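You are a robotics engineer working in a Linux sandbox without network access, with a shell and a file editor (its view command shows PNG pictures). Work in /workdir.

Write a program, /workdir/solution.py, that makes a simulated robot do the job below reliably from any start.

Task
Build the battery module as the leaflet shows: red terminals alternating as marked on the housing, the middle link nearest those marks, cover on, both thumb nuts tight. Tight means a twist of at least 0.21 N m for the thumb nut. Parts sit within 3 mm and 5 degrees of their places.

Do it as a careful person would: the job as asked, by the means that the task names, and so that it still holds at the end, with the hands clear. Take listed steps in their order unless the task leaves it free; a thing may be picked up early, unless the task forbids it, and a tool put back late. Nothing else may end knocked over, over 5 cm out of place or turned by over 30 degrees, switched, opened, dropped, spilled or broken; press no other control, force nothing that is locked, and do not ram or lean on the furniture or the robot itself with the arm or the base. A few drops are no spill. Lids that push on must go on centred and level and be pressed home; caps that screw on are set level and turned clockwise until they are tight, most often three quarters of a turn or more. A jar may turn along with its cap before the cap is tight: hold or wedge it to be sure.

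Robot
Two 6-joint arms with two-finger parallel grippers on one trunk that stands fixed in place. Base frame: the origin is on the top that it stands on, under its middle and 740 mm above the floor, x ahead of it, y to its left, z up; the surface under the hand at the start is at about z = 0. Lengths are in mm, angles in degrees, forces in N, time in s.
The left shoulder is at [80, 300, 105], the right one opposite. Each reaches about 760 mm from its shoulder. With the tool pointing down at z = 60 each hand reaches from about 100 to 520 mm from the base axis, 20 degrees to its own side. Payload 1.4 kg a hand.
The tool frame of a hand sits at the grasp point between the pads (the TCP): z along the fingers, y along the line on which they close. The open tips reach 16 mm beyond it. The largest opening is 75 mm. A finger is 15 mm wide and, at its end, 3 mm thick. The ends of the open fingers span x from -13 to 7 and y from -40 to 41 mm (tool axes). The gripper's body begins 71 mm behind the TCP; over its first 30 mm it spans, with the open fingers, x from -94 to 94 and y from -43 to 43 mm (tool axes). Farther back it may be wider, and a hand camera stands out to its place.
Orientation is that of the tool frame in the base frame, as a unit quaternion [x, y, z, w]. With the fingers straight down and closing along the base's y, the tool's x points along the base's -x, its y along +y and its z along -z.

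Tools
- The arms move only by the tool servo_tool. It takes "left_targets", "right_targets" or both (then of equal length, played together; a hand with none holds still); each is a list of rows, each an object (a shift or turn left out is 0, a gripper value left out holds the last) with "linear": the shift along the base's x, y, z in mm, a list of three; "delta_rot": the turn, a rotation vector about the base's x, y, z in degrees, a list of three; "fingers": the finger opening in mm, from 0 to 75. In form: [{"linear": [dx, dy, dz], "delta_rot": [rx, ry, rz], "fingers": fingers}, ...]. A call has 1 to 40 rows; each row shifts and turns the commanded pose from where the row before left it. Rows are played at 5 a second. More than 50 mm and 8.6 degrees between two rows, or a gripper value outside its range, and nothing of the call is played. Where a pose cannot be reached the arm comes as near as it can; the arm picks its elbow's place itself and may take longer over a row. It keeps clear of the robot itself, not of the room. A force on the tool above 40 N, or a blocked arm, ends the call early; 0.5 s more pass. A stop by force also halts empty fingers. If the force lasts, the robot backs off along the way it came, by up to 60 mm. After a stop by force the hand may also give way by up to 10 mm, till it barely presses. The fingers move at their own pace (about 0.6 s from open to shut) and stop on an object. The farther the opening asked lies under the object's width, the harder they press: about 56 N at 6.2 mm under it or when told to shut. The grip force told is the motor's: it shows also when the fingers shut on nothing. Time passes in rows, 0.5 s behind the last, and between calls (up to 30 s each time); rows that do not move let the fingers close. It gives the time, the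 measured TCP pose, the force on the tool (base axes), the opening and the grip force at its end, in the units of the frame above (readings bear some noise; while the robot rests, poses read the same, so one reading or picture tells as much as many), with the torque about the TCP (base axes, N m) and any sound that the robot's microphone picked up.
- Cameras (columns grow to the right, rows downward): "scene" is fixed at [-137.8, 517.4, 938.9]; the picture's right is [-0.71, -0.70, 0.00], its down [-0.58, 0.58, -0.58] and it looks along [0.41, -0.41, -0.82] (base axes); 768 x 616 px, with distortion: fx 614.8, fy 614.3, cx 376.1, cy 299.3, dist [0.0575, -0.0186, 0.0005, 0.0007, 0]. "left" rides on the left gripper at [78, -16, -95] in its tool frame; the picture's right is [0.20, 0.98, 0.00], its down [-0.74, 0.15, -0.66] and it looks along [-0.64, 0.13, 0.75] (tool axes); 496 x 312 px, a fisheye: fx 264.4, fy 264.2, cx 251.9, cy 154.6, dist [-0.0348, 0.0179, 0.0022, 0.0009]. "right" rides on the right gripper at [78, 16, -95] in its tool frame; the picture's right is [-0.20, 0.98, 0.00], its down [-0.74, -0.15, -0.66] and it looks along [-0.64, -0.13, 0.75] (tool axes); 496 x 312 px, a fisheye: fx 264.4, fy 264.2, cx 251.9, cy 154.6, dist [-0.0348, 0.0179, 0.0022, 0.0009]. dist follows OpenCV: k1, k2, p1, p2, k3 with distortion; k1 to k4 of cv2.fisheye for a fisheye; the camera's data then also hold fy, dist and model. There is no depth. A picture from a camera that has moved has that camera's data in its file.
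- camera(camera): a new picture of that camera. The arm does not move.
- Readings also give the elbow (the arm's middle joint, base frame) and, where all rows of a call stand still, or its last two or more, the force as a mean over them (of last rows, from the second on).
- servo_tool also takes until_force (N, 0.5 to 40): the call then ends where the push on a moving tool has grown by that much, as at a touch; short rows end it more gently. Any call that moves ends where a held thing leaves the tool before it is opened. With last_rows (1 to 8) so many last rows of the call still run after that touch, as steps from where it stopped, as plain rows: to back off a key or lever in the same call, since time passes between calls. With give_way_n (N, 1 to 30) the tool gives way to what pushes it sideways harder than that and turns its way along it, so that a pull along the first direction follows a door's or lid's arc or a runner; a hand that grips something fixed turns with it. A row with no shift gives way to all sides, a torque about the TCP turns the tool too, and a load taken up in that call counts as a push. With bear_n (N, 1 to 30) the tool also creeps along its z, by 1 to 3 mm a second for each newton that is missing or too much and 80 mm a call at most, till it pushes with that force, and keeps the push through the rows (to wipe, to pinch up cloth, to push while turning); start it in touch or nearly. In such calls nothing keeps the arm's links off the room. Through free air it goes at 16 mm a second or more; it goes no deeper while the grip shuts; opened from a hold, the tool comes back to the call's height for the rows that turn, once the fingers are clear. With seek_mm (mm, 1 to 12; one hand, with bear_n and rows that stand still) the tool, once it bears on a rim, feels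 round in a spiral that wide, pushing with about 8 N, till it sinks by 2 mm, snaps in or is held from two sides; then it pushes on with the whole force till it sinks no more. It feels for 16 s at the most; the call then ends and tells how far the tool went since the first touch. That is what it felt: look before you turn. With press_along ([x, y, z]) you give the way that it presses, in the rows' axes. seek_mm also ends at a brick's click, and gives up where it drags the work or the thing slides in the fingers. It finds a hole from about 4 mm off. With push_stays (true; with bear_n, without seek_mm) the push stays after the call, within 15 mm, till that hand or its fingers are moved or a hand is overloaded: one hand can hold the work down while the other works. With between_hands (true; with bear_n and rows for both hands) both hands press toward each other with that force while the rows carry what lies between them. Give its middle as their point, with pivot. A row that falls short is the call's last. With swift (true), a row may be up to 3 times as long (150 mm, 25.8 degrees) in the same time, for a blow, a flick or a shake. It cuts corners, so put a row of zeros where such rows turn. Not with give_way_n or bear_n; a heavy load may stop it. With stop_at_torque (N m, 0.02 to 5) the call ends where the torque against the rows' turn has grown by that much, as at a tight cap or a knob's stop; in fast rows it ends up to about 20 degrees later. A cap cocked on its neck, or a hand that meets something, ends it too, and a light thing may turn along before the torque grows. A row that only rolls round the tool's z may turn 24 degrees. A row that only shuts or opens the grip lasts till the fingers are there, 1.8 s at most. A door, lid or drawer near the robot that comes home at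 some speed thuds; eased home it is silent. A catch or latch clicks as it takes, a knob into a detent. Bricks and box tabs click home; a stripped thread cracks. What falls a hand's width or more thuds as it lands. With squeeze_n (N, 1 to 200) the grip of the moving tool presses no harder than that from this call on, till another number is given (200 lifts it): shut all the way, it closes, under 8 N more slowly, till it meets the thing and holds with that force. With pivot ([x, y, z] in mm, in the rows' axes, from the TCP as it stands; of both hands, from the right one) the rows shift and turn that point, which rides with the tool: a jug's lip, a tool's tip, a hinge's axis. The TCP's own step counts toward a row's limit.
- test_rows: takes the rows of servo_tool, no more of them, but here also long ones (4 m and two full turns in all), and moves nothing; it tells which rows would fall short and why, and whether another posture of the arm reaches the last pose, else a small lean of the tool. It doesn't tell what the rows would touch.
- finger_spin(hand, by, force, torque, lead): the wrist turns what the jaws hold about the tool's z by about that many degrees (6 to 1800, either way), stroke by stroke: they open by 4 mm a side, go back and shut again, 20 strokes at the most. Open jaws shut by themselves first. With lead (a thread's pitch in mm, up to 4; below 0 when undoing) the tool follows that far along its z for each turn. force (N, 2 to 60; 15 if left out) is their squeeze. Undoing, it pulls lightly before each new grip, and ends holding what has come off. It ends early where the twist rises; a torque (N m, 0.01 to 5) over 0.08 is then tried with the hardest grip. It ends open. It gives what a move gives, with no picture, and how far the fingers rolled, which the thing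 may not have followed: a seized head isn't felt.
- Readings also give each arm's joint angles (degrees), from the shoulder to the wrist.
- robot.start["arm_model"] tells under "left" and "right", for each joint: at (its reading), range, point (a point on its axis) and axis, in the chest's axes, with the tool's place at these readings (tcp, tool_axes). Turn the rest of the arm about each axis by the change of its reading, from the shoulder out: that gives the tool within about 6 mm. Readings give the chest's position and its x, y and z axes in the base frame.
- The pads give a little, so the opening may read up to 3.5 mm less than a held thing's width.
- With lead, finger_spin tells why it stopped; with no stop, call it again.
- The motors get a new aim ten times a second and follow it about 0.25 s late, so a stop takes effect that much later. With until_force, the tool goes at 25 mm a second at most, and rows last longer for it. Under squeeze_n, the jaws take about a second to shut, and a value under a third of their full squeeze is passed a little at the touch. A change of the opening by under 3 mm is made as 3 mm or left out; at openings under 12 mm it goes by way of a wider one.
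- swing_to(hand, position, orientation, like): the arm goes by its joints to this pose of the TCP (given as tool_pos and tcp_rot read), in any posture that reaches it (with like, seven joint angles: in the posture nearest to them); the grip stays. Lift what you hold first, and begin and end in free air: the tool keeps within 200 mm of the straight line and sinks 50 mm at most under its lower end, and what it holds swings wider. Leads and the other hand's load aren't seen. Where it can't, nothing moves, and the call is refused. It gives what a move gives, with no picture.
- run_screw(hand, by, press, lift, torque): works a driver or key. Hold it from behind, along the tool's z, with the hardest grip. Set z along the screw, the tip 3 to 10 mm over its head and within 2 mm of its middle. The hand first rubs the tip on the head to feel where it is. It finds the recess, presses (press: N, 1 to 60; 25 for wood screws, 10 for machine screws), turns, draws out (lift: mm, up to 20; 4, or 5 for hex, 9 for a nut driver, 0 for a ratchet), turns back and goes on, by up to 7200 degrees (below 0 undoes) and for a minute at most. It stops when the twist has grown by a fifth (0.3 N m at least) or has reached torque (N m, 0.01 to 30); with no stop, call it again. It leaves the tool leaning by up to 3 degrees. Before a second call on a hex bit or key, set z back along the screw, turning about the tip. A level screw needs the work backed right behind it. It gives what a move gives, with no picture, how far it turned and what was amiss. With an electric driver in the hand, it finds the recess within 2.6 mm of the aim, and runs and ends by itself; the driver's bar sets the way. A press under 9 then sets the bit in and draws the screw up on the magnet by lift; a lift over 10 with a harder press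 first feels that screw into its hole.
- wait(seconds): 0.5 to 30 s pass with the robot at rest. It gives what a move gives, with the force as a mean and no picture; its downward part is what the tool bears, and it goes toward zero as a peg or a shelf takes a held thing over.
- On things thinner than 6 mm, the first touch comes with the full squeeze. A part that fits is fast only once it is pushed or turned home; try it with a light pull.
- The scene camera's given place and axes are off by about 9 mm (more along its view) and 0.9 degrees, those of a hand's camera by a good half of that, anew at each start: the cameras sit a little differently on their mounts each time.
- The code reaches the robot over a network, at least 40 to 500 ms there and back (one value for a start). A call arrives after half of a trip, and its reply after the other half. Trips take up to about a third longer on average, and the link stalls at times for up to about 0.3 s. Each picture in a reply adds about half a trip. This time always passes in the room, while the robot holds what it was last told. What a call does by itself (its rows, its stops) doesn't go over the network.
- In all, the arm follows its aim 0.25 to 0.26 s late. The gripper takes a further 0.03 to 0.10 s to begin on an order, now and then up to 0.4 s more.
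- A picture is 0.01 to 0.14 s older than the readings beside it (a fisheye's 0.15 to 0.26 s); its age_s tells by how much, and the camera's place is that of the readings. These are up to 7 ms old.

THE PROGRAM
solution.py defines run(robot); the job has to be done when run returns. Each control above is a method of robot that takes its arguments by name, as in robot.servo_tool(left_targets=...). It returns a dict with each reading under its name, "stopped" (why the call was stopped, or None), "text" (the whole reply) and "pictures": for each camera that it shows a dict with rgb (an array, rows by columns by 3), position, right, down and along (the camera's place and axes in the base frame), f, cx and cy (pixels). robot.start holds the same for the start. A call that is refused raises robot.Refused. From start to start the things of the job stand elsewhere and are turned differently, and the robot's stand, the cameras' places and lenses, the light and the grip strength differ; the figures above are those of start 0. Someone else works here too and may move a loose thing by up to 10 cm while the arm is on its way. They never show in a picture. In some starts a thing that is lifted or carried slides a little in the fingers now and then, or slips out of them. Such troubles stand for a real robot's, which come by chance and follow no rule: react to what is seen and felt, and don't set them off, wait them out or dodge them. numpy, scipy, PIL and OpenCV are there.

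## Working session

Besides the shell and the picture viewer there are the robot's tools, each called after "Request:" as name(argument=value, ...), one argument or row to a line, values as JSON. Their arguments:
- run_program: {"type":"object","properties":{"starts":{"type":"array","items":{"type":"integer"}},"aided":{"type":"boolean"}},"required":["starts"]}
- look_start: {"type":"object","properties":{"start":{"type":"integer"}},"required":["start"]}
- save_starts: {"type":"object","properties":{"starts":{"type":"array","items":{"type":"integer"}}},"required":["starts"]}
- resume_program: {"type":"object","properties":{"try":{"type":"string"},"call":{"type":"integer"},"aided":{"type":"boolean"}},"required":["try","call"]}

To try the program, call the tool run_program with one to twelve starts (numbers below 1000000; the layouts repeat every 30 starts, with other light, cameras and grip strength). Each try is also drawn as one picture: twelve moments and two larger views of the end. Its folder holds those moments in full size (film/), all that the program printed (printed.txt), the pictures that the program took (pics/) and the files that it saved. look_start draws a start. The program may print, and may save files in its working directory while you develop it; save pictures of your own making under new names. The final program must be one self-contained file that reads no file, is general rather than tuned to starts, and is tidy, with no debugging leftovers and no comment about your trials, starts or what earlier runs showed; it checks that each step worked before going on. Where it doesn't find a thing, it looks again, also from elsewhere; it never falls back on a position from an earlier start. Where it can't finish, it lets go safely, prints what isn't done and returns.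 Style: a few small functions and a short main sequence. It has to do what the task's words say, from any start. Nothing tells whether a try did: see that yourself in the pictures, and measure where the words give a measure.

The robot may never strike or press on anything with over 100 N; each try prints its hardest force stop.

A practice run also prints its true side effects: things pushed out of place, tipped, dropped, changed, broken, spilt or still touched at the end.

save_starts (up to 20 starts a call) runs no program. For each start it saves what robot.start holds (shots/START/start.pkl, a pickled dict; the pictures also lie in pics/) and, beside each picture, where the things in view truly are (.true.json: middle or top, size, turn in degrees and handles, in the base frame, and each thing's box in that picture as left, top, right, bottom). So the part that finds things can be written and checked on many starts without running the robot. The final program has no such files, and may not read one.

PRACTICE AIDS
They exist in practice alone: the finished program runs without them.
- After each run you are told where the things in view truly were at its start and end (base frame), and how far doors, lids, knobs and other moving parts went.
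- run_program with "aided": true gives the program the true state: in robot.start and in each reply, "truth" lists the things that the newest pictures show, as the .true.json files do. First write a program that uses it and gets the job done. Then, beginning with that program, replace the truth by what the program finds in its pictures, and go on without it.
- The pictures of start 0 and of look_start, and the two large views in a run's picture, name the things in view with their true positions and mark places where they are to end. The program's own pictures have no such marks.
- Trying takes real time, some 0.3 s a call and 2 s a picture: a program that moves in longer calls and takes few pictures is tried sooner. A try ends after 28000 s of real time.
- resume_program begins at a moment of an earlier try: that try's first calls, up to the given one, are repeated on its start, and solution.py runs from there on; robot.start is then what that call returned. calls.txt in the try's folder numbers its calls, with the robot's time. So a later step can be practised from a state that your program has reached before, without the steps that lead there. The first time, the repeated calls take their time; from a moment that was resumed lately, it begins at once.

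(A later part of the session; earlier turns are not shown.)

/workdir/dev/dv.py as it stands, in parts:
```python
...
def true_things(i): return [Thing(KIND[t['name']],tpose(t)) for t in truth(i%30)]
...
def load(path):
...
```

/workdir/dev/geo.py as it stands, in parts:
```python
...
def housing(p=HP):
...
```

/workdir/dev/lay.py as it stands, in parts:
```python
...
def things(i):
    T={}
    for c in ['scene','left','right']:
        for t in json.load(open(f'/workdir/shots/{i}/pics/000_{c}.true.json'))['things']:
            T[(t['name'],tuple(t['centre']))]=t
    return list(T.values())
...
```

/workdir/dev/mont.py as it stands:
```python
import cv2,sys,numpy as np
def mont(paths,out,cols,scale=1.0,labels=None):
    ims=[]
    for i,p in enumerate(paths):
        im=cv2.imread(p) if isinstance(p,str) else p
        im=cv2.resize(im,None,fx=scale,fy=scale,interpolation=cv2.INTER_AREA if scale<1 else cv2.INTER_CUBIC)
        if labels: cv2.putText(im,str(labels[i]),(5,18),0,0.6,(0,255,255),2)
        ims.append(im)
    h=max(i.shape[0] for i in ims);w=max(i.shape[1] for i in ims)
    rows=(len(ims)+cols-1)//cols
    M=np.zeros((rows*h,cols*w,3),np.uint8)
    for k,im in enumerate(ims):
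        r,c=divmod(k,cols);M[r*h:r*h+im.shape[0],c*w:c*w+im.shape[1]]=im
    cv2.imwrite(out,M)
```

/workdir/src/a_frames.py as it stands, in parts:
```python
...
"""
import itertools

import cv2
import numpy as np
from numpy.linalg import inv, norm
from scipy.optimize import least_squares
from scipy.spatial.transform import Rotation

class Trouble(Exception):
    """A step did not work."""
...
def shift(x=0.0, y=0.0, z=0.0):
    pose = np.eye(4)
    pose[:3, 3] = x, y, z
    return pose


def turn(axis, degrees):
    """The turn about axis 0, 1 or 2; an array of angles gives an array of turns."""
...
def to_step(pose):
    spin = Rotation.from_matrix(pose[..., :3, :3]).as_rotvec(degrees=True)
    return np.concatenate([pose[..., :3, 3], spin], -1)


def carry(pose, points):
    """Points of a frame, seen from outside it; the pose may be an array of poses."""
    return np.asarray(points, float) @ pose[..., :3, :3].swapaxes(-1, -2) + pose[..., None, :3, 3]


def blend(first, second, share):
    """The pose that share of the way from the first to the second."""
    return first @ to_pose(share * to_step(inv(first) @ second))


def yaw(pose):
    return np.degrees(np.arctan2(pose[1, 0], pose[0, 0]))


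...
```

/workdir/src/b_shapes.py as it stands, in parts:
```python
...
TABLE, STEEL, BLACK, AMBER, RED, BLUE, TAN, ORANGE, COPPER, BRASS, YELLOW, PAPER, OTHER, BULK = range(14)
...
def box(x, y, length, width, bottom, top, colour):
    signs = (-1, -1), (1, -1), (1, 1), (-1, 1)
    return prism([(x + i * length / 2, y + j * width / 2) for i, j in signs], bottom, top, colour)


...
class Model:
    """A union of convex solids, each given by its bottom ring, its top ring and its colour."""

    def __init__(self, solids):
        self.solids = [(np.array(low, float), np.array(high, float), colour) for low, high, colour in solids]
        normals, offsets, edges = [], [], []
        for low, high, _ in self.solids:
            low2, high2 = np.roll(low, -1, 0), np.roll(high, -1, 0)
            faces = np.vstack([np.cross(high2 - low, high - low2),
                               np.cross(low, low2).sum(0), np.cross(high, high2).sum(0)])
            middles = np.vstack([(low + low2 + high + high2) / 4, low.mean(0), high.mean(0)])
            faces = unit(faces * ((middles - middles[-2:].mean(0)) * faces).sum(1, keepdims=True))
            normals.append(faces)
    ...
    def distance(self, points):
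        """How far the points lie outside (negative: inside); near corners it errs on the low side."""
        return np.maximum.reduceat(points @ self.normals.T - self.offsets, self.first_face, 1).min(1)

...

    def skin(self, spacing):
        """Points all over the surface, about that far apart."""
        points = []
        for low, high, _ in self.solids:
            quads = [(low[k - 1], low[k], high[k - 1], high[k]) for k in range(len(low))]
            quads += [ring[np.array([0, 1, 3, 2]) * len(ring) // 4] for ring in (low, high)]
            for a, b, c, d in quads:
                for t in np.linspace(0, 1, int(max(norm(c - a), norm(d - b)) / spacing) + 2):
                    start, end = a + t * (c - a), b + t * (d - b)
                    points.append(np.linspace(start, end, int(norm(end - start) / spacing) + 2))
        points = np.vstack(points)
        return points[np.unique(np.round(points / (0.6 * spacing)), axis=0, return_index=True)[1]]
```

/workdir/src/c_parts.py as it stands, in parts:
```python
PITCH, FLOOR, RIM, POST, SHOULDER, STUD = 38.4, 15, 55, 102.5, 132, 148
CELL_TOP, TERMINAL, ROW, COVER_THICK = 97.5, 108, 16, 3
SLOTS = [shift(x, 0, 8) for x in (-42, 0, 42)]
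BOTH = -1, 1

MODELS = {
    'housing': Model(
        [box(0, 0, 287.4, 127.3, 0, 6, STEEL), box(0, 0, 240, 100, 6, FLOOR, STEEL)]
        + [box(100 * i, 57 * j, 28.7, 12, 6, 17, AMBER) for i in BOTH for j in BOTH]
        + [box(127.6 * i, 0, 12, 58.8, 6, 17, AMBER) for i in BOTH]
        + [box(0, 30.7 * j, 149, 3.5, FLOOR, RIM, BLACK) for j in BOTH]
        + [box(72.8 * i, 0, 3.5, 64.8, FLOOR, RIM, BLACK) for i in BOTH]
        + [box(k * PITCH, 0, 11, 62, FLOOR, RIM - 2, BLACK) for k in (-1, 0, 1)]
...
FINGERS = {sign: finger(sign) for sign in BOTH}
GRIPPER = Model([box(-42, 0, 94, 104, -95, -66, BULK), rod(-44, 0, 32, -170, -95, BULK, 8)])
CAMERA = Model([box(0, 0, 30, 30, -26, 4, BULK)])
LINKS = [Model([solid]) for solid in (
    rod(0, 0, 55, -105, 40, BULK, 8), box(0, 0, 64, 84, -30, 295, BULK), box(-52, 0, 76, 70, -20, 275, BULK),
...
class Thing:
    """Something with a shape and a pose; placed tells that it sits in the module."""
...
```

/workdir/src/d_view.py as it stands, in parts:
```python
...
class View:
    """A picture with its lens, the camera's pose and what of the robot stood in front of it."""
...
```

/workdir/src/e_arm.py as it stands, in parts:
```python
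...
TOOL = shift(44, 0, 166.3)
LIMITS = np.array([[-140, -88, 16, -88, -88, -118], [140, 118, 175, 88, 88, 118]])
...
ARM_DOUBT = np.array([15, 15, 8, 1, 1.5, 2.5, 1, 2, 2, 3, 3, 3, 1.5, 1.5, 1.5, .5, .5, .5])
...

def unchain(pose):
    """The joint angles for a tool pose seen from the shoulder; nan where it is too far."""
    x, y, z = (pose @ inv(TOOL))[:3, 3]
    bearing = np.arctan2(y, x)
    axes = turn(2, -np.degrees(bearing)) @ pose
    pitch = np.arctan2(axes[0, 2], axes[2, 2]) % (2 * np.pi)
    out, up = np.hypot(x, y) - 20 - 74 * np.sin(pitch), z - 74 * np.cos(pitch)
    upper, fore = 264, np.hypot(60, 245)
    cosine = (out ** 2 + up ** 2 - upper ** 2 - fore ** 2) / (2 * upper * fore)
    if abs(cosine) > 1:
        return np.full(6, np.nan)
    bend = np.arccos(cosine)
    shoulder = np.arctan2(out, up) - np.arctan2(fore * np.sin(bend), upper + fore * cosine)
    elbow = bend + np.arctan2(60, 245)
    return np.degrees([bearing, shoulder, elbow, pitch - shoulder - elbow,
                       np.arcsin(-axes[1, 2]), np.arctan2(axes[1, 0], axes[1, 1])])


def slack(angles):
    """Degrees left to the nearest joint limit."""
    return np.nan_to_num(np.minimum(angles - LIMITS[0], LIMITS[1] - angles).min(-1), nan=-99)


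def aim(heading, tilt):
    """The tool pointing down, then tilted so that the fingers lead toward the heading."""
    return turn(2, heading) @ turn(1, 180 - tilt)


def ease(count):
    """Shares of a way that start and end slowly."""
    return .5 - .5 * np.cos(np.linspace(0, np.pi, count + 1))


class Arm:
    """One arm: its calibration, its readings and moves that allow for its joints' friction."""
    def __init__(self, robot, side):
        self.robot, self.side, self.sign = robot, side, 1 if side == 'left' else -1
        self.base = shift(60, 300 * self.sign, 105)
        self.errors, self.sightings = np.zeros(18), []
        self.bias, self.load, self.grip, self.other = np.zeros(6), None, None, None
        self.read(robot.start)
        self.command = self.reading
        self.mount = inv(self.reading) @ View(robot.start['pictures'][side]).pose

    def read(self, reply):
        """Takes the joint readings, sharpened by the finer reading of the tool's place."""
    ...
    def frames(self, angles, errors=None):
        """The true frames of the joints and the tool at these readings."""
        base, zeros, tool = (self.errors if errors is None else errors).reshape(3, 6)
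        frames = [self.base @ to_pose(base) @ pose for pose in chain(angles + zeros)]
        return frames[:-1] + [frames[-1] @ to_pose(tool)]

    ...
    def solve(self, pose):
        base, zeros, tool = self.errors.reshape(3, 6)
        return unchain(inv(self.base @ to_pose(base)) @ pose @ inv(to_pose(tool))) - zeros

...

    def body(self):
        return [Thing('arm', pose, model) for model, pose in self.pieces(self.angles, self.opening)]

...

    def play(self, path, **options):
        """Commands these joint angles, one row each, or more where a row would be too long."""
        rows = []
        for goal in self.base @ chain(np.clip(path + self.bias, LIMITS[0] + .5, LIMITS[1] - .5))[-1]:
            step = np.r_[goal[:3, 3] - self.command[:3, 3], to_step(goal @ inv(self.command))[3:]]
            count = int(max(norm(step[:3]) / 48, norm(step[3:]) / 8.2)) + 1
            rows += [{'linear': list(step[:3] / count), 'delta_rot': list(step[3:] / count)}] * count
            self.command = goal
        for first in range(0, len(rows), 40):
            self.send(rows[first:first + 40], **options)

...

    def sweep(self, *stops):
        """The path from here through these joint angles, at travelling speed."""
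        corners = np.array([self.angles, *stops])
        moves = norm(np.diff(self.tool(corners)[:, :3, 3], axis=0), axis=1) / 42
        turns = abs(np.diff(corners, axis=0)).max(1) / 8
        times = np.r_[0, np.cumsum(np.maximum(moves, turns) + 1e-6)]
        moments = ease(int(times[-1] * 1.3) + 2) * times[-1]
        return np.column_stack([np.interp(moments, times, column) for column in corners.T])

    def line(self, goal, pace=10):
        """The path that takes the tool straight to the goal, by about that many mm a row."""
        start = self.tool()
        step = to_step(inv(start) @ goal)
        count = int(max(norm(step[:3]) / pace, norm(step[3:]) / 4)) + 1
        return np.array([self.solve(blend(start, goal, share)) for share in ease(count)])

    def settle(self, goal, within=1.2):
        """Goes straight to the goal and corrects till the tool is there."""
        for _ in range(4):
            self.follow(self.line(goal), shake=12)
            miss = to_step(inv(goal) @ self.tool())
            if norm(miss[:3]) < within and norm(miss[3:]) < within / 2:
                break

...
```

View /workdir/start0/pics/000_scene.png

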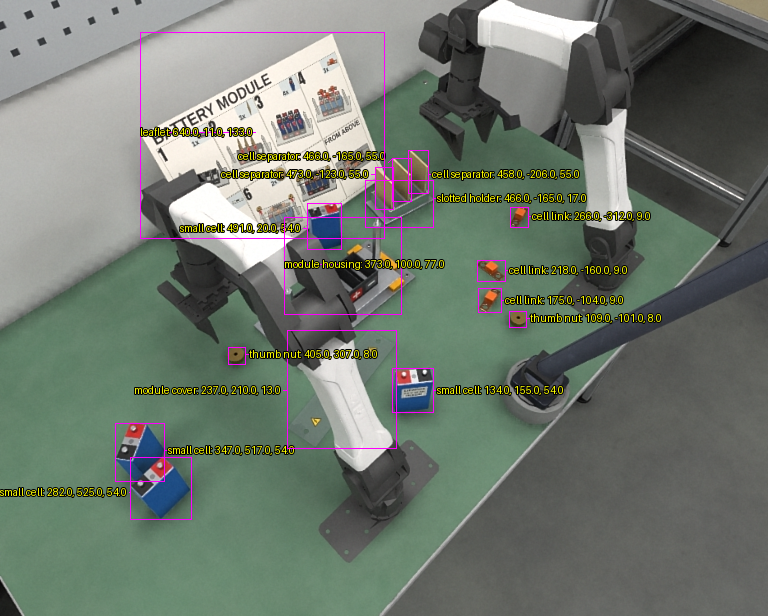

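View /workdir/dev/l0.png

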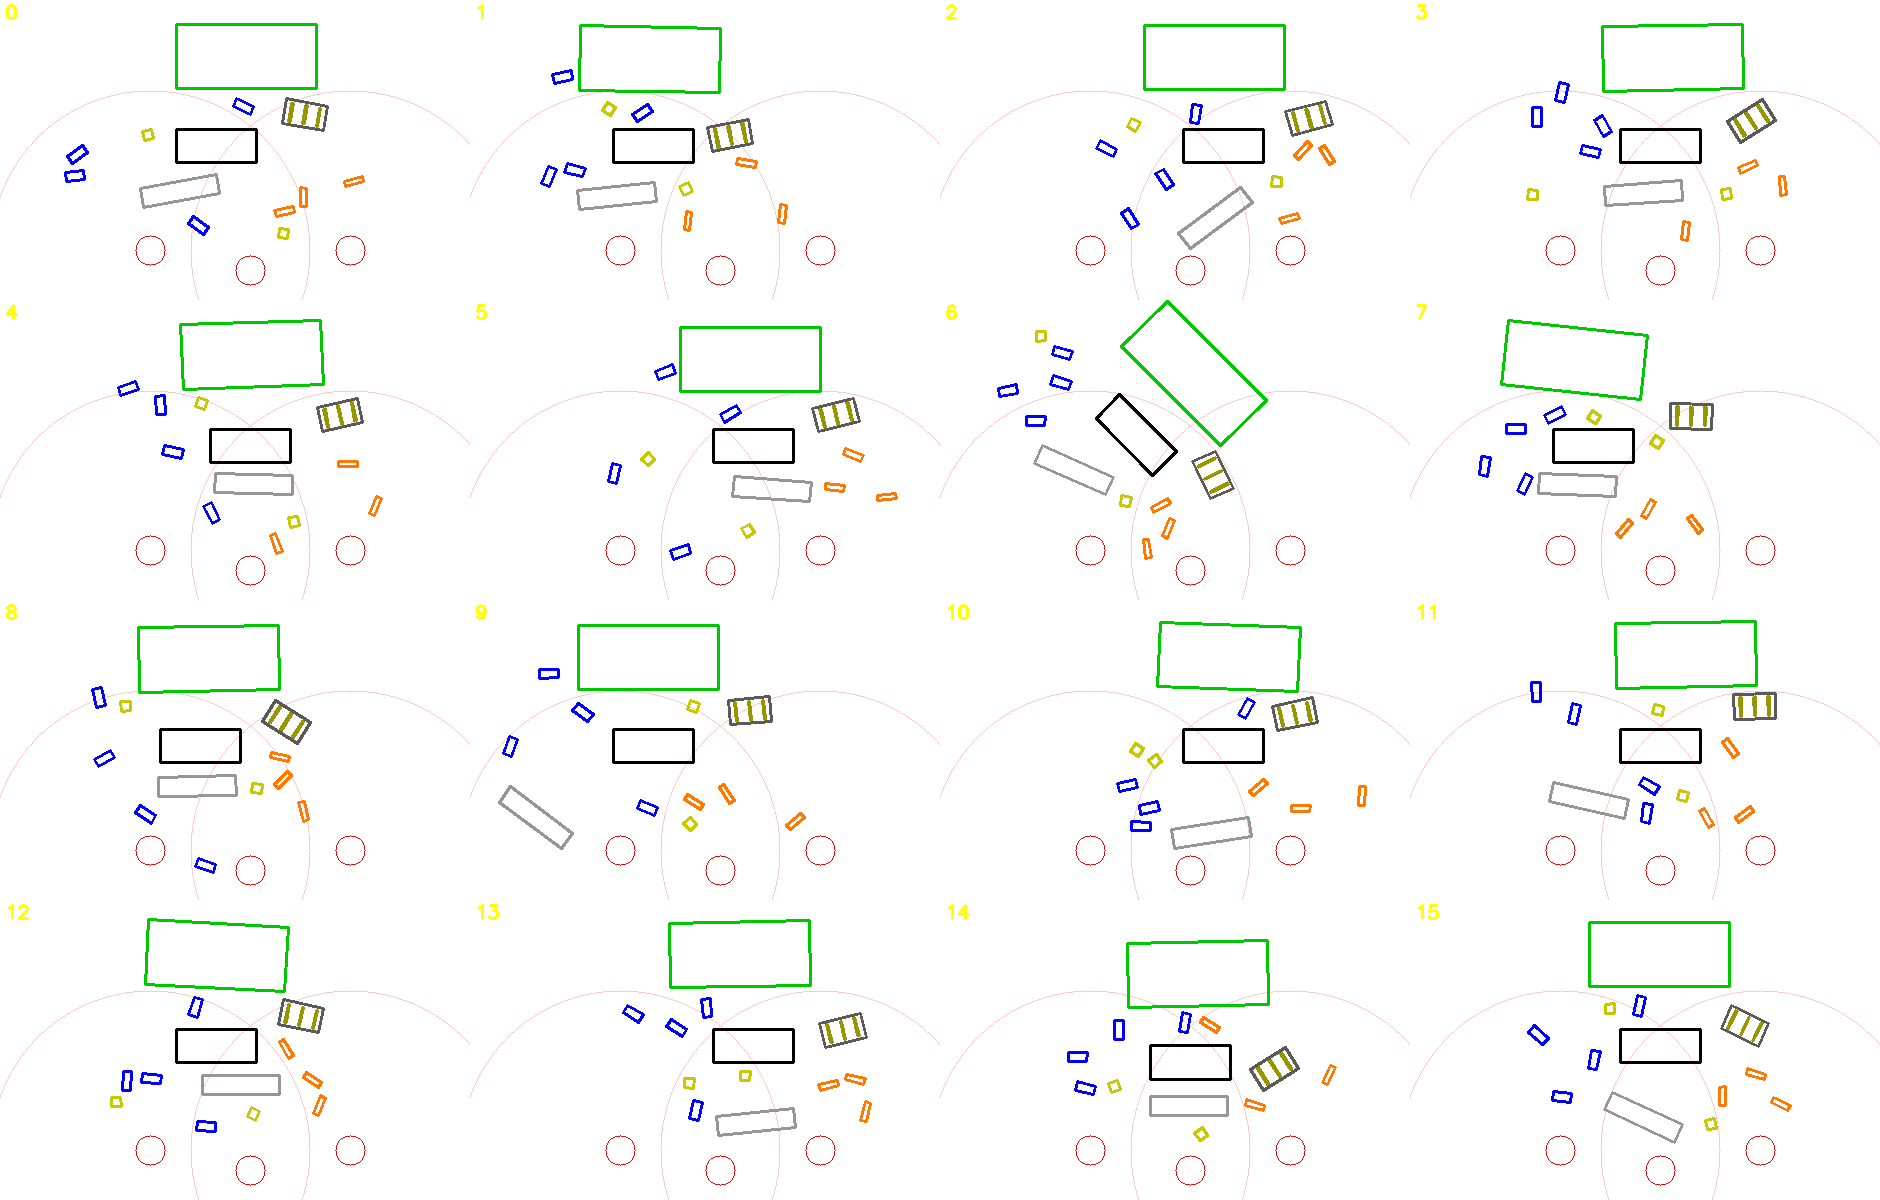

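View /workdir/dev/l1.png

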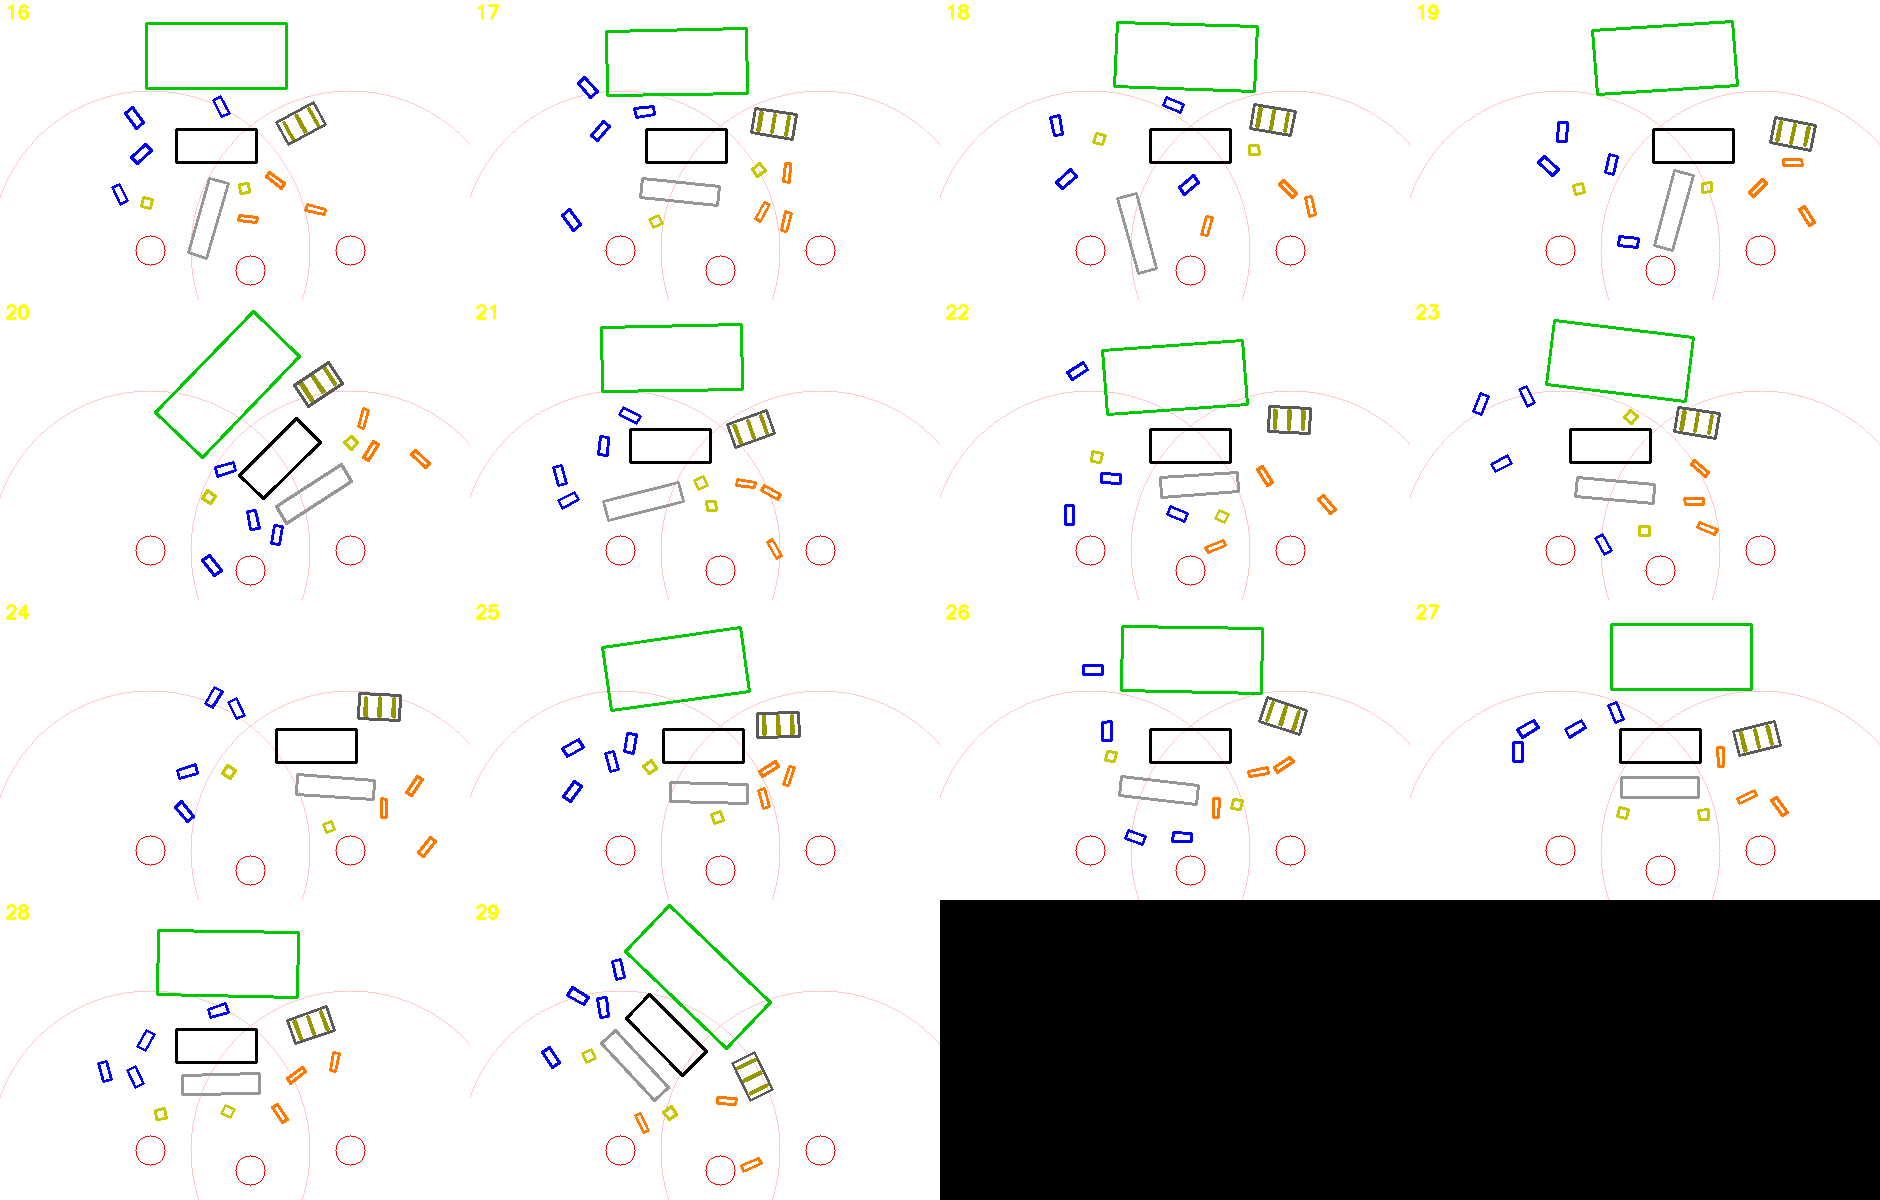

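```bash
cd /workdir/src; python3 - <<'E'
import re
def sub(f,a,b,n=1):
    s=open(f).read(); assert a in s,(f,a); open(f,'w').write(s.replace(a,b) if n==0 else s.replace(a,b,n))
sub('a_frames.py','''import itertools

import cv2
import numpy as np
from numpy.linalg import inv, norm
from scipy.optimize import least_squares
''','''import copy
import functools
import itertools
from collections import namedtuple

import cv2
import numpy as np
from numpy.linalg import inv, norm
''')
sub('a_frames.py','''def yaw(pose):
    return np.degrees(np.arctan2(pose[1, 0], pose[0, 0]))
''','''def apart(first, second):
    """The distance and the angle between two poses."""
    step = to_step(inv(first) @ second)
    return np.array([norm(step[:3]), norm(step[3:])])


def yaw(pose):
    return np.degrees(np.arctan2(pose[1, 0], pose[0, 0]))
''')
sub('b_shapes.py','''    """A union of convex solids, each given by its bottom ring, its top ring and its colour."""

    def __init__(self, solids):
''','''    """Convex solids, each given by its bottom ring, top ring and colour, with a margin to keep."""

    def __init__(self, solids, margin=0):
        self.margin = margin
''')
sub('b_shapes.py','''    def skin(self, spacing):
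        """Points all over the surface, about that far apart."""
        points = []
''','''    @functools.cached_property
    def skin(self):
        """Points all over the surface."""
        points, spacing = [], 9 + 1.3 * self.margin
''')
sub('c_parts.py','''-95, BULK, 8)])
CAMERA = Model([box(0, 0, 30, 30, -26, 4, BULK)])
LINKS = [Model([solid]) for solid in (''','''-95, BULK, 8)], 6)
CAMERA = Model([box(0, 0, 30, 30, -26, 4, BULK)], 4)
LINKS = [Model([solid], 15) for solid in (''')
s=open('e_arm.py').read()
a=s.index('def unchain');b=s.index('def slack')
s=s[:a]+'''def unchain(pose):
    """The joint angles for tool poses seen from the shoulder; nan where they are too far."""
    x, y, z = np.moveaxis((pose @ inv(TOOL))[..., :3, 3], -1, 0)
    bearing = np.arctan2(y, x)
    axes = turn(2, -np.degrees(bearing)) @ pose
    pitch = np.arctan2(axes[..., 0, 2], axes[..., 2, 2]) % (2 * np.pi)
    out, up = np.hypot(x, y) - 20 - 74 * np.sin(pitch), z - 74 * np.cos(pitch)
    upper, fore = 264, np.hypot(60, 245)
    cosine = (out ** 2 + up ** 2 - upper ** 2 - fore ** 2) / (2 * upper * fore)
    bend = np.arccos(np.where(abs(cosine) < 1, cosine, np.nan))
    shoulder = np.arctan2(out, up) - np.arctan2(fore * np.sin(bend), upper + fore * cosine)
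    elbow = bend + np.arctan2(60, 245)
    return np.degrees(np.stack([bearing, shoulder, elbow, pitch - shoulder - elbow, np.arcsin(-axes[..., 1, 2]),
                                np.arctan2(axes[..., 1, 0], axes[..., 1, 1])], -1))


'''+s[b:]
a=s.index('    def body');b=s.index('    def play')
s=s[:a]+'''    def body(self, angles=None):
        pieces = self.pieces(self.angles if angles is None else angles, self.opening)
        return [Thing('arm', pose, model) for model, pose in pieces]

    def calibrate(self):
        """Fits the arm's errors to its sightings: joint readings, true camera pose and landmark."""
        angles, seen, marks = (np.array(column) for column in zip(*self.sightings))

        def misses(errors):
            cameras = self.frames(angles, errors)[-1] @ self.mount
            return to_step(inv(marks) @ cameras @ inv(seen) @ marks) / (1, 1, 1, .3, .3, .3)

        for scale in (50, 10, 4, 2, 2, 2):
            now = misses(self.errors)
            slopes = np.array([(misses(self.errors + step / 100) - now).ravel() for step in np.diag(ARM_DOUBT)]) * 100
            pull = slopes / np.repeat(1 + (now ** 2).mean(1) / scale ** 2, 6)
            steps = np.linalg.solve(pull @ slopes.T + np.eye(len(pull)), pull @ now.ravel() + self.errors / ARM_DOUBT)
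            self.errors = self.errors - steps * ARM_DOUBT

'''+s[b:]
s=s.replace('''        self.mount = inv(self.reading) @ View(robot.start['pictures'][side]).pose
''','''        self.lens = View(robot.start['pictures'][side])
        self.mount = inv(self.reading) @ self.lens.pose
''')
s=s.replace('''        return np.array([self.solve(blend(start, goal, share)) for share in ease(count)])''','''        return self.solve(np.array([blend(start, goal, share) for share in ease(count)]))''')
s=s.replace('''            miss = to_step(inv(goal) @ self.tool())
            if norm(miss[:3]) < within and norm(miss[3:]) < within / 2:
''','''            if (apart(goal, self.tool()) < (within, within / 2)).all():
''')
a=s.index('    def sweep');b=s.index('    def line')
s=s[:a]+'''    def sweep(self, *stops):
        """The path from here through these joint angles, at travelling speed."""
        corners = np.array([self.angles, *stops])
        moves = norm(np.diff(self.tool(corners)[:, :3, 3], axis=0), axis=1) / 42
        turns = abs(np.diff(corners, axis=0)).max(1) / 8
        times = np.r_[0, np.cumsum(np.maximum(moves, turns) + 1e-6)]
        moments = ease(int(times[-1] * 1.4) + 2) * times[-1]
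        return np.column_stack([np.interp(moments, times, column) for column in corners.T])

'''+s[b:]
open('e_arm.py','w').write(s)
E
cat > f_plan.py <<'E'
# ---------------------------------------------------------------- planning

RANDOM = np.random.default_rng(0)
PINCH, STANDOFF = 7, 60
# Height of the pinch, headings, width, opening for the approach, and how far over its seat it is let go.
GRASPS = {
    'separator': [(72, (90, 270), 4, 24, 0)],
    'cell': [(86, (90, 270), 26, 48, 14), (86, (90, 270), 26, 48, 0), (84, (0, 180), 56, 75, 0)],
    'link': [(11, (0, 180), 17, 36, 0), (12, (90, 270), 17, 36, 0)],
    'cover': [(15, (0, 180), 12, 40, 0), (15, (90, 270), 60, 75, 0)],
    'nut': [(10.5, range(0, 360, 15), 28, 50, 0)]}
# The turn after which a part looks the same, and the heights over its seat at which it is lined up.
PERIOD = {'separator': 180, 'cell': 360, 'link': 180, 'cover': 180, 'nut': 15}
STAGES = {'separator': [50], 'cell': [106, 48], 'link': [18], 'cover': [24], 'nut': [20]}
Hold = namedtuple('Hold', 'key pose width opening drop cost')
Move = namedtuple('Move', 'score arm thing hold goal')


def gap(points, things, far=40):
    """The distance from each point to the nearest of the things, up to far."""
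    gaps, low, high = np.full(len(points), float(far)), points.min(0), points.max(0)
    for thing in things:
        middle = carry(thing.pose, thing.model.middle)
        if norm(middle - np.clip(middle, low, high)) < thing.model.radius + far:
            local = carry(inv(thing.pose), points)
            x, y, z = (abs(local - thing.model.middle) < thing.model.high - thing.model.middle + far).T
            near = np.flatnonzero(x & y & z)
            if len(near):
                gaps[near] = np.minimum(gaps[near], thing.model.distance(local[near]))
    return gaps


def clearance(arm, path, things, opening, load=None):
    """For each posture: the room left round the arm and its load, and the hand's height over the bench."""
    pieces = arm.pieces(path, opening) + ([(load.model, arm.tool(path) @ arm.grip)] if load else [])
    skins = [carry(pose, model.skin) for model, pose in pieces[1:]]
    points, hand = np.concatenate(skins, 1), np.concatenate(skins[4:], 1)
    margins = np.concatenate([np.full(len(model.skin), model.margin) for model, _ in pieces[1:]])
    gaps = np.minimum(gap(points.reshape(-1, 3), things).reshape(len(path), -1), points[..., 2] + 2)
    room = (gaps - margins).min(1)
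    for model, pose in pieces[:2]:
        local = carry(inv(pose), hand[:, ::3]).reshape(-1, 3)
        room = np.minimum(room, model.distance(local).reshape(len(path), -1).min(1) - model.margin)
    return room, hand[..., 2].min(1)


def route(arm, goal, things):
    """A path to these joint angles that stays high and clear of the things."""
    def judge(vias):
        path = arm.sweep(*vias, goal)
        fine = np.vstack([path, (path[1:] + path[:-1]) / 2])
        room, height = clearance(arm, fine, things, arm.opening, arm.load)
        ways = np.minimum(*(abs(fine - end).max(1) for end in (arm.angles, goal)))
        least = min(room[0], room[len(path) - 1])
        shortfall = np.maximum(np.minimum(least + 1.5 * ways, 22) - room, 0)
        low = np.maximum(np.minimum(height[[0, len(path) - 1]].min() + 5 * ways, 130) - height, 0)
        return len(path) + (shortfall ** 2).sum() / 10 + low.sum() / 30, room.min() > min(least - 2, 8), path

    vias = np.linspace(arm.angles, goal, 5)[[1, 3]]
    cost, safe, path = judge(vias)
    for count in range(200):
        if safe and (cost < len(path) + 2 or count > 24):
            return path
        change = RANDOM.normal((0, -.5, -.3, 0, 0, 0), 1, (2, 6)) * (8, 12, 12, 8, 6, 10) * RANDOM.uniform(.3, 1.5)
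        trial = np.clip(vias + change[RANDOM.integers(2, size=2)], LIMITS[0] + 4, LIMITS[1] - 4)
        result = judge(trial)
        if result[0] < cost:
            vias, (cost, safe, path) = trial, result
    raise Trouble(f'the {arm.side} arm finds no free way')


@functools.cache
def holds(kind):
    """All ways to pinch a part. Holds with the same key differ only by the part's symmetry."""
    return [Hold((height, heading % PERIOD[kind], tilt), shift(z=height) @ aim(heading, tilt) @ shift(z=-PINCH),
                 width, opening, drop, abs(tilt - 15) / 12 + drop / 14)
            for height, headings, width, opening, drop in GRASPS[kind]
            for heading in headings for tilt in range(-10, 80, 4)]


def stops(hold, pose, rise):
    """The tool poses for taking or leaving a part: drawn back, nearly there, there and lifted."""
    tool = shift(z=hold.drop) @ pose @ hold.pose
    return np.array([tool @ shift(z=-STANDOFF), tool @ shift(z=-20), tool, shift(z=rise) @ tool])


def options(arms, kind, pose, things, seated=False, keys=None):
    """For each arm and key, the best hold on a part at this pose, with its score."""
    found, rise = {}, STAGES[kind][0] if seated else min(STAGES[kind][0], 40)
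    for arm in arms:
        wanted = [hold for hold in holds(kind) if (seated or not hold.drop) and (keys is None or (arm, hold.key) in keys)]
        paths = arm.solve(np.reshape([stops(hold, pose, rise) for hold in wanted], (-1, 4, 4, 4)))
        for hold, path in zip(wanted, paths):
            free, best = slack(path).min(), found.get((arm, hold.key), (-np.inf,))[0]
            if free > 1.5 and -hold.cost - 12 / free > best:
                opening = hold.width + 6 if seated else hold.opening
                room = clearance(arm, path, things + arm.other.body()[:1], opening)[0].min()
                score = -hold.cost - 12 / free - 8 / (room + 1.5)
                if room > -1 and score > best:
                    found[arm, hold.key] = score, hold
    return found


def best_move(thing, takes, goal, leaves):
    """The best move of the thing to the goal, given the options at both ends, or None."""
    moves = []
    for arm, key in takes.keys() & leaves.keys():
        (first, take), (second, leave) = takes[arm, key], leaves[arm, key]
        moves.append(Move(first + second, arm, thing, take._replace(drop=leave.drop), goal @ leave.pose @ inv(take.pose)))
    return max(moves, key=lambda move: move.score, default=None)


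def free_spots(bench, kind, things, count):
    """Random poses on the bench, well away from everything, where a part can be set down."""
    spots = []
    for _ in range(40 * count):
        pose = shift(*RANDOM.uniform((120, -520), (440, 520))) @ turn(2, RANDOM.uniform(0, 360))
        points = carry(pose, MODELS[kind].skin)
        x, y, _ = carry(inv(bench.housing.pose), points).T
        bases = [arm.body()[0] for arm in bench.arms]
        if abs(x).max() < 550 and y.min() > -340 and gap(points, things, 60).min() > 45 and gap(points, bases, 120).min() > 100:
            spots.append(pose)
    return spots[:count]


def next_move(bench, kind, seats):
    """The best move of a loose part to a seat or, failing that, to a spot from which it can get there."""
    parts = bench.loose(kind)
    takes = [options(bench.arms, kind, part.pose, bench.besides(part)) for part in parts]
    leaves = [options(bench.arms, kind, seat, bench.things, seated=True) for seat in seats]
    moves = [best_move(part, take, seat, leave) for part, take in zip(parts, takes) for seat, leave in zip(seats, leaves)]
    moves = [move for move in moves if move]
    for part, take in zip(parts, takes):
        if kind == 'separator' or any(move.score > -14 for move in moves):
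            break
        for spot in free_spots(bench, kind, bench.besides(part), 30):
            there = options(bench.arms, kind, spot, bench.besides(part), keys=set(take).union(*leaves))
            first = best_move(part, take, spot, there)
            onward = [best_move(part, there, seat, leave) for seat, leave in zip(seats, leaves)]
            if first and any(onward):
                moves.append(first._replace(score=min(first.score, max(move.score for move in onward if move)) - 5))
                if moves[-1].score > -14:
                    break
    if not moves:
        raise Trouble(f'no {kind} can be brought to its place')
    return max(moves, key=lambda move: move.score)


E
cat >> c_parts.py <<'E'
E
python3 - <<'E'
s=open('/workdir/src/c_parts.py').read()
s=s.replace('''BOTH = -1, 1
''','''BOTH = -1, 1
# The leaflet's steps, with the seats in the housing's frame; its marks are on the side of negative y.
SEATS = {
    'separator': [shift(k * PITCH, 0, FLOOR) for k in (-1, 0, 1)],
    'cell': [shift((k - 1.5) * PITCH, 0, FLOOR) @ turn(2, 180 * k) for k in range(4)],
    'link': [shift(k * PITCH, ROW if k else -ROW, FLOOR + CELL_TOP) for k in (-1, 0, 1)],
    'cover': [shift(0, 0, SHOULDER)],
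    'nut': [shift(POST * i, 0, SHOULDER + COVER_THICK) for i in BOTH]}
''')
open('/workdir/src/c_parts.py','w').write(s)
E
cd ../dev; cat > t15.py <<'E'
from dv import *
class B:
    def loose(s,kind): return [t for t in s.things if t.kind==kind and not t.placed]
    def besides(s,t): return [x for x in s.things if x is not t]
for i in map(int,sys.argv[1:]):
    class R: start=pickle.load(open(f'../shots/{i}/start.pkl','rb'))
    b=B();b.arms=[Arm(R,s) for s in('left','right')];b.arms[0].other=b.arms[1];b.arms[1].other=b.arms[0]
    b.things=true_things(i);b.housing=[t for t in b.things if t.kind=='housing'][0]
    b.things+=[Thing('mast',shift()),Thing('wall',b.housing.pose@shift(y=372))]
    t0=time.time();out=[]
    for kind,seats in SEATS.items():
        seats=[b.housing.pose@s for s in seats];n=0
        while seats and b.loose(kind) and n<8:
            n+=1
            try: m=next_move(b,kind,seats)
            except Trouble as e: out.append('FAIL '+kind);break
            m.thing.pose=m.goal;k=[j for j,s in enumerate(seats) if apart(s,m.goal)[0]<1]
            if k: seats.pop(k[0]);m.thing.placed=True
            out.append('%s%s%s w%d t%d %.0f'%('' if k else 'RELAY ',kind[:3],m.arm.side[0].upper(),m.hold.width,m.hold.key[2],m.score))
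        for s in seats: t=Thing(kind,s);t.placed=True;b.things.append(t)
    print(i,' | '.join(out),'%.0fs'%(time.time()-t0),flush=True)
E
export OMP_NUM_THREADS=1; (python3 t15.py $(seq 0 14) > o1.txt 2>&1 &  python3 t15.py $(seq 15 29) > o2.txt 2>&1; wait); cat o1.txt o2.txt
```

```text
0 sepR w4 t26 -5 | sepR w4 t34 -6 | sepR w4 t46 -7 | celR w56 t34 -8 | celL w56 t46 -9 | RELAY celL w56 t26 -12 | celR w56 t38 -7 | RELAY celL w56 t6 -13 | celL w56 t34 -8 | linL w17 t18 -6 | linL w17 t22 -6 | linR w17 t30 -7 | covL w60 t22 -4 | nutL w28 t18 -6 | nutL w28 t22 -7 16s
1 sepL w4 t22 -3 | sepL w4 t26 -5 | sepL w4 t38 -6 | celL w56 t30 -11 | RELAY celL w26 t42 -17 | celR w56 t50 -12 | RELAY celL w56 t18 -32 | celL w26 t78 -27 | RELAY celL w56 t66 -31 | celL w26 t78 -26 | linL w17 t18 -6 | linL w17 t18 -6 | linL w17 t18 -6 | covR w12 t50 -9 | nutL w28 t18 -6 | nutL w28 t18 -6 26s
2 sepR w4 t18 -2 | sepR w4 t18 -3 | sepR w4 t18 -3 | celR w56 t30 -7 | celL w56 t38 -7 | celR w56 t46 -10 | RELAY celL w26 t14 -13 | celR w56 t30 -8 | linR w17 t18 -6 | linR w17 t18 -6 | FAIL link | covR w60 t22 -4 | nutR w28 t18 -6 | nutL w28 t22 -7 15s
3 sepR w4 t18 -3 | sepR w4 t18 -3 | sepR w4 t22 -4 | celL w56 t34 -6 | celL w56 t34 -13 | RELAY celL w26 t18 -12 | celL w56 t30 -7 | RELAY celL w26 t14 -31 | RELAY celR w26 t50 -13 | celR w56 t34 -6 | linR w17 t26 -6 | linL w17 t22 -7 | linR w17 t22 -7 | covL w60 t30 -6 | nutR w28 t18 -6 | nutL w28 t18 -6 15s
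4 sepR w4 t18 -3 | sepR w4 t18 -3 | sepR w4 t22 -4 | celL w56 t30 -6 | celR w56 t30 -6 | celL w56 t34 -7 | FAIL cell | linL w17 t26 -6 | linR w17 t22 -7 | linR w17 t30 -10 | covR w60 t30 -6 | nutL w28 t18 -6 | nutL w28 t30 -8 14s
5 sepR w4 t18 -2 | sepR w4 t18 -3 | sepR w4 t18 -3 | celR w56 t30 -8 | celR w56 t58 -11 | RELAY celL w26 t46 -14 | celL w56 t38 -9 | RELAY celR w26 t50 -15 | celR w56 t34 -9 | linR w17 t18 -6 | linR w17 t18 -6 | linR w17 t26 -7 | covR w60 t22 -4 | nutR w28 t18 -6 | nutL w28 t22 -7 15s
6 sepL w4 t18 -2 | sepL w4 t18 -3 | sepL w4 t18 -3 | celL w56 t34 -10 | RELAY celL w56 t58 -14 | celR w56 t46 -9 | RELAY celL w56 t46 -14 | celR w56 t42 -9 | FAIL cell | linL w17 t18 -6 | linL w17 t18 -6 | linL w17 t30 -9 | covL w60 t22 -4 | nutL w28 t18 -6 | nutL w28 t46 -10 13s
7 sepL w4 t34 -5 | sepL w4 t42 -7 | sepL w4 t54 -8 | celL w56 t30 -11 | RELAY celL w26 t22 -17 | celR w56 t50 -12 | celL w26 t74 -28 | RELAY celL w26 t58 -33 | celL w26 t74 -28 | linL w17 t18 -6 | linL w17 t18 -6 | linL w17 t30 -9 | covL w60 t14 -5 | nutL w28 t18 -6 | FAIL nut 41s
8 sepR w4 t38 -6 | sepR w4 t50 -8 | FAIL separator | celR w56 t46 -9 | RELAY celL w26 t26 -13 | celL w56 t30 -8 | RELAY celL w26 t-2 -17 | celL w56 t42 -12 | FAIL cell | linL w17 t18 -6 | linL w17 t18 -6 | linL w17 t22 -6 | covR w12 t42 -7 | nutL w28 t18 -6 | nutL w28 t22 -7 18s
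9 sepL w4 t38 -6 | sepL w4 t46 -8 | FAIL separator | celL w56 t30 -11 | RELAY celL w56 t34 -17 | celR w56 t50 -12 | FAIL cell | linL w17 t18 -5 | linL w17 t18 -6 | linL w17 t30 -8 | covL w60 t18 -4 | nutL w28 t18 -6 | nutL w28 t18 -6 18s
10 sepR w4 t18 -2 | sepR w4 t18 -3 | sepR w4 t18 -3 | celL w56 t34 -9 | celR w56 t46 -10 | RELAY celL w56 t14 -12 | celL w56 t38 -7 | RELAY celL w56 t14 -12 | celR w56 t34 -7 | linR w17 t18 -6 | linR w17 t22 -6 | linL w17 t46 -9 | covL w12 t34 -7 | nutR w28 t18 -6 | nutL w28 t22 -7 16s
11 sepR w4 t18 -3 | sepR w4 t18 -3 | sepR w4 t22 -4 | celR w56 t30 -7 | celL w56 t34 -6 | RELAY celL w26 t22 -11 | celL w56 t30 -6 | RELAY celL w26 t18 -12 | celR w56 t34 -7 | linR w17 t26 -6 | linL w17 t22 -7 | linL w17 t30 -8 | covR w12 t30 -6 | nutR w28 t18 -6 | nutL w28 t22 -7 18s
12 sepR w4 t26 -5 | sepR w4 t34 -6 | sepL w4 t42 -6 | celL w56 t30 -8 | celR w56 t50 -11 | celL w56 t30 -12 | RELAY celL w56 t14 -14 | celL w56 t46 -9 | linL w17 t18 -6 | linL w17 t22 -6 | linL w17 t22 -7 | covL w60 t22 -4 | nutL w28 t18 -6 | nutL w28 t22 -7 14s
13 sepR w4 t14 -2 | sepR w4 t18 -3 | sepR w4 t18 -3 | celR w56 t30 -7 | celL w56 t38 -7 | celR w56 t46 -10 | RELAY celL w56 t18 -14 | celR w56 t46 -9 | linR w17 t18 -6 | linR w17 t18 -6 | linR w17 t26 -7 | covR w60 t22 -4 | nutR w28 t18 -6 | nutR w28 t30 -8 18s
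14 sepR w4 t18 -3 | sepR w4 t18 -3 | sepR w4 t22 -4 | celL w56 t26 -5 | celR w56 t30 -6 | celR w56 t54 -13 | RELAY celL w26 t14 -11 | celL w56 t26 -6 | linR w17 t18 -5 | linR w17 t22 -6 | linL w17 t22 -6 | covR w12 t26 -5 | nutR w28 t18 -6 | nutL w28 t18 -6 16s
15 sepR w4 t18 -3 | sepR w4 t18 -3 | sepR w4 t22 -4 | celL w56 t30 -6 | celR w56 t42 -7 | celR w56 t34 -8 | RELAY celL w56 t-2 -15 | celL w56 t34 -7 | linR w17 t26 -6 | linR w17 t26 -7 | linR w17 t26 -11 | covL w60 t30 -6 | nutL w28 t18 -6 | nutR w28 t18 -6 15s
16 sepR w4 t26 -5 | sepR w4 t34 -6 | sepR w4 t46 -7 | celL w56 t30 -7 | celL w56 t34 -8 | celL w56 t46 -10 | RELAY celL w56 t10 -29 | RELAY celL w26 t70 -17 | celR w56 t38 -8 | linL w17 t18 -6 | linL w17 t22 -6 | linL w17 t26 -6 | covL w60 t22 -4 | nutL w28 t18 -6 | nutL w28 t22 -7 17s
17 sepR w4 t26 -5 | sepR w4 t34 -6 | sepL w4 t42 -6 | celL w56 t30 -7 | celL w56 t42 -9 | celL w56 t46 -10 | RELAY celL w56 t14 -28 | RELAY celL w56 t74 -19 | celR w56 t38 -8 | linL w17 t18 -6 | linR w17 t30 -7 | linL w17 t26 -7 | covL w60 t22 -4 | nutL w28 t18 -6 | nutR w28 t22 -7 16s
18 sepR w4 t18 -3 | sepR w4 t18 -3 | sepR w4 t22 -4 | celR w56 t30 -6 | celL w56 t30 -6 | RELAY celR w26 t42 -13 | celR w56 t34 -7 | RELAY celL w26 t14 -11 | celL w56 t34 -6 | linL w17 t22 -7 | linR w17 t22 -7 | RELAY linR w17 t6 -11 | linR w17 t26 -6 | covR w60 t30 -6 | nutR w28 t18 -6 | nutL w28 t18 -6 16s
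19 sepR w4 t18 -2 | sepR w4 t18 -3 | sepR w4 t18 -3 | celL w56 t34 -7 | celL w56 t38 -8 | RELAY celL w56 t10 -12 | celR w56 t34 -7 | celR w56 t66 -14 | linR w17 t18 -6 | linR w17 t22 -6 | linR w17 t26 -8 | covR w60 t22 -4 | nutR w28 t18 -6 | nutL w28 t22 -7 15s
20 sepR w4 t22 -3 | sepR w4 t22 -4 | sepR w4 t26 -4 | celL w56 t30 -5 | RELAY celL w26 t30 -11 | celL w56 t26 -5 | RELAY celL w56 t14 -31 | celR w26 t78 -26 | RELAY celR w26 t14 -31 | celR w26 t78 -26 | linR w17 t18 -5 | linR w17 t18 -6 | linR w17 t18 -6 | covL w12 t26 -5 | nutR w28 t18 -6 | nutR w28 t18 -6 24s
21 sepR w4 t38 -6 | sepR w4 t50 -8 | sepR w4 t62 -10 | celL w56 t30 -7 | RELAY celL w56 t14 -13 | celR w56 t46 -8 | RELAY celL w56 t30 -15 | celL w56 t46 -10 | RELAY celL w26 t14 -30 | celL w26 t78 -25 | linL w17 t18 -6 | linL w17 t18 -6 | linL w17 t30 -7 | covL w60 t18 -4 | nutL w28 t18 -6 | nutL w28 t22 -6 25s
22 sepR w4 t18 -3 | sepR w4 t18 -3 | sepR w4 t22 -4 | celL w56 t30 -7 | celL w56 t30 -7 | RELAY celL w26 t58 -16 | celL w56 t34 -11 | FAIL cell | linR w17 t22 -6 | linL w17 t22 -7 | linR w17 t26 -7 | covR w60 t30 -6 | nutL w28 t18 -6 | nutR w28 t18 -6 17s
23 sepL w4 t34 -5 | sepR w4 t38 -6 | sepL w4 t42 -6 | celR w56 t46 -8 | RELAY celL w26 t54 -15 | celR w56 t46 -10 | RELAY celL w26 t10 -16 | celL w56 t46 -11 | RELAY celL w56 t26 -29 | celL w26 t78 -24 | linL w17 t18 -6 | linL w17 t18 -6 | linL w17 t18 -6 | covL w60 t18 -4 | nutL w28 t18 -6 | FAIL nut 40s
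24 sepR w4 t18 -2 | sepR w4 t18 -3 | sepR w4 t14 -5 | celL w56 t46 -9 | RELAY celL w56 t6 -17 | celL w56 t50 -12 | celR w26 t74 -28 | RELAY celL w26 t22 -33 | celR w26 t74 -28 | linR w17 t18 -6 | linR w17 t18 -6 | linR w17 t18 -6 | covR w60 t14 -5 | nutR w28 t18 -6 | nutL w28 t38 -9 20s
25 sepR w4 t22 -4 | sepR w4 t26 -4 | sepR w4 t34 -5 | celL w56 t34 -7 | celL w56 t30 -7 | RELAY celL w26 t14 -13 | celL w56 t30 -8 | RELAY celL w26 t18 -29 | RELAY celL w26 t78 -22 | celR w56 t34 -7 | linL w17 t26 -6 | linL w17 t18 -6 | linR w17 t30 -7 | covL w60 t26 -5 | nutL w28 t18 -6 | nutL w28 t26 -7 20s
26 sepR w4 t18 -3 | sepR w4 t18 -3 | sepR w4 t22 -4 | celL w56 t30 -6 | RELAY celL w26 t10 -12 | celL w56 t34 -6 | RELAY celR w26 t14 -12 | celR w56 t34 -7 | RELAY celR w26 t18 -12 | celR w56 t30 -7 | linR w17 t26 -6 | linL w17 t30 -6 | linR w17 t26 -7 | covL w60 t30 -6 | nutL w28 t18 -6 | nutR w28 t18 -6 18s
27 sepR w4 t18 -3 | sepR w4 t18 -3 | sepR w4 t22 -4 | celL w56 t34 -6 | celL w56 t30 -6 | RELAY celL w26 t18 -13 | celR w56 t42 -8 | RELAY celL w56 t6 -14 | celR w56 t46 -9 | linR w17 t26 -6 | linL w17 t30 -7 | RELAY linR w17 t14 -12 | linL w17 t30 -7 | covR w60 t30 -6 | nutR w28 t18 -6 | nutL w28 t18 -6 18s
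28 sepR w4 t26 -5 | sepR w4 t34 -5 | sepR w4 t46 -7 | celL w56 t30 -8 | celL w56 t42 -12 | RELAY celL w56 t-2 -13 | celL w56 t34 -8 | RELAY celL w56 t6 -18 | celR w56 t54 -13 | linL w17 t18 -6 | linL w17 t22 -6 | linR w17 t30 -7 | covL w60 t22 -4 | nutL w28 t18 -6 | nutR w28 t30 -9 15s
29 sepL w4 t18 -3 | sepL w4 t18 -3 | sepL w4 t18 -3 | celL w56 t34 -12 | RELAY celL w26 t14 -13 | celR w56 t46 -8 | celL w26 t74 -29 | FAIL cell | linL w17 t18 -6 | RELAY linR w17 t42 -13 | linL w17 t18 -6 | RELAY linR w17 t-6 -13 | linL w17 t18 -6 | covL w60 t22 -4 | nutL w28 t18 -6 | nutL w28 t22 -7 17s
```

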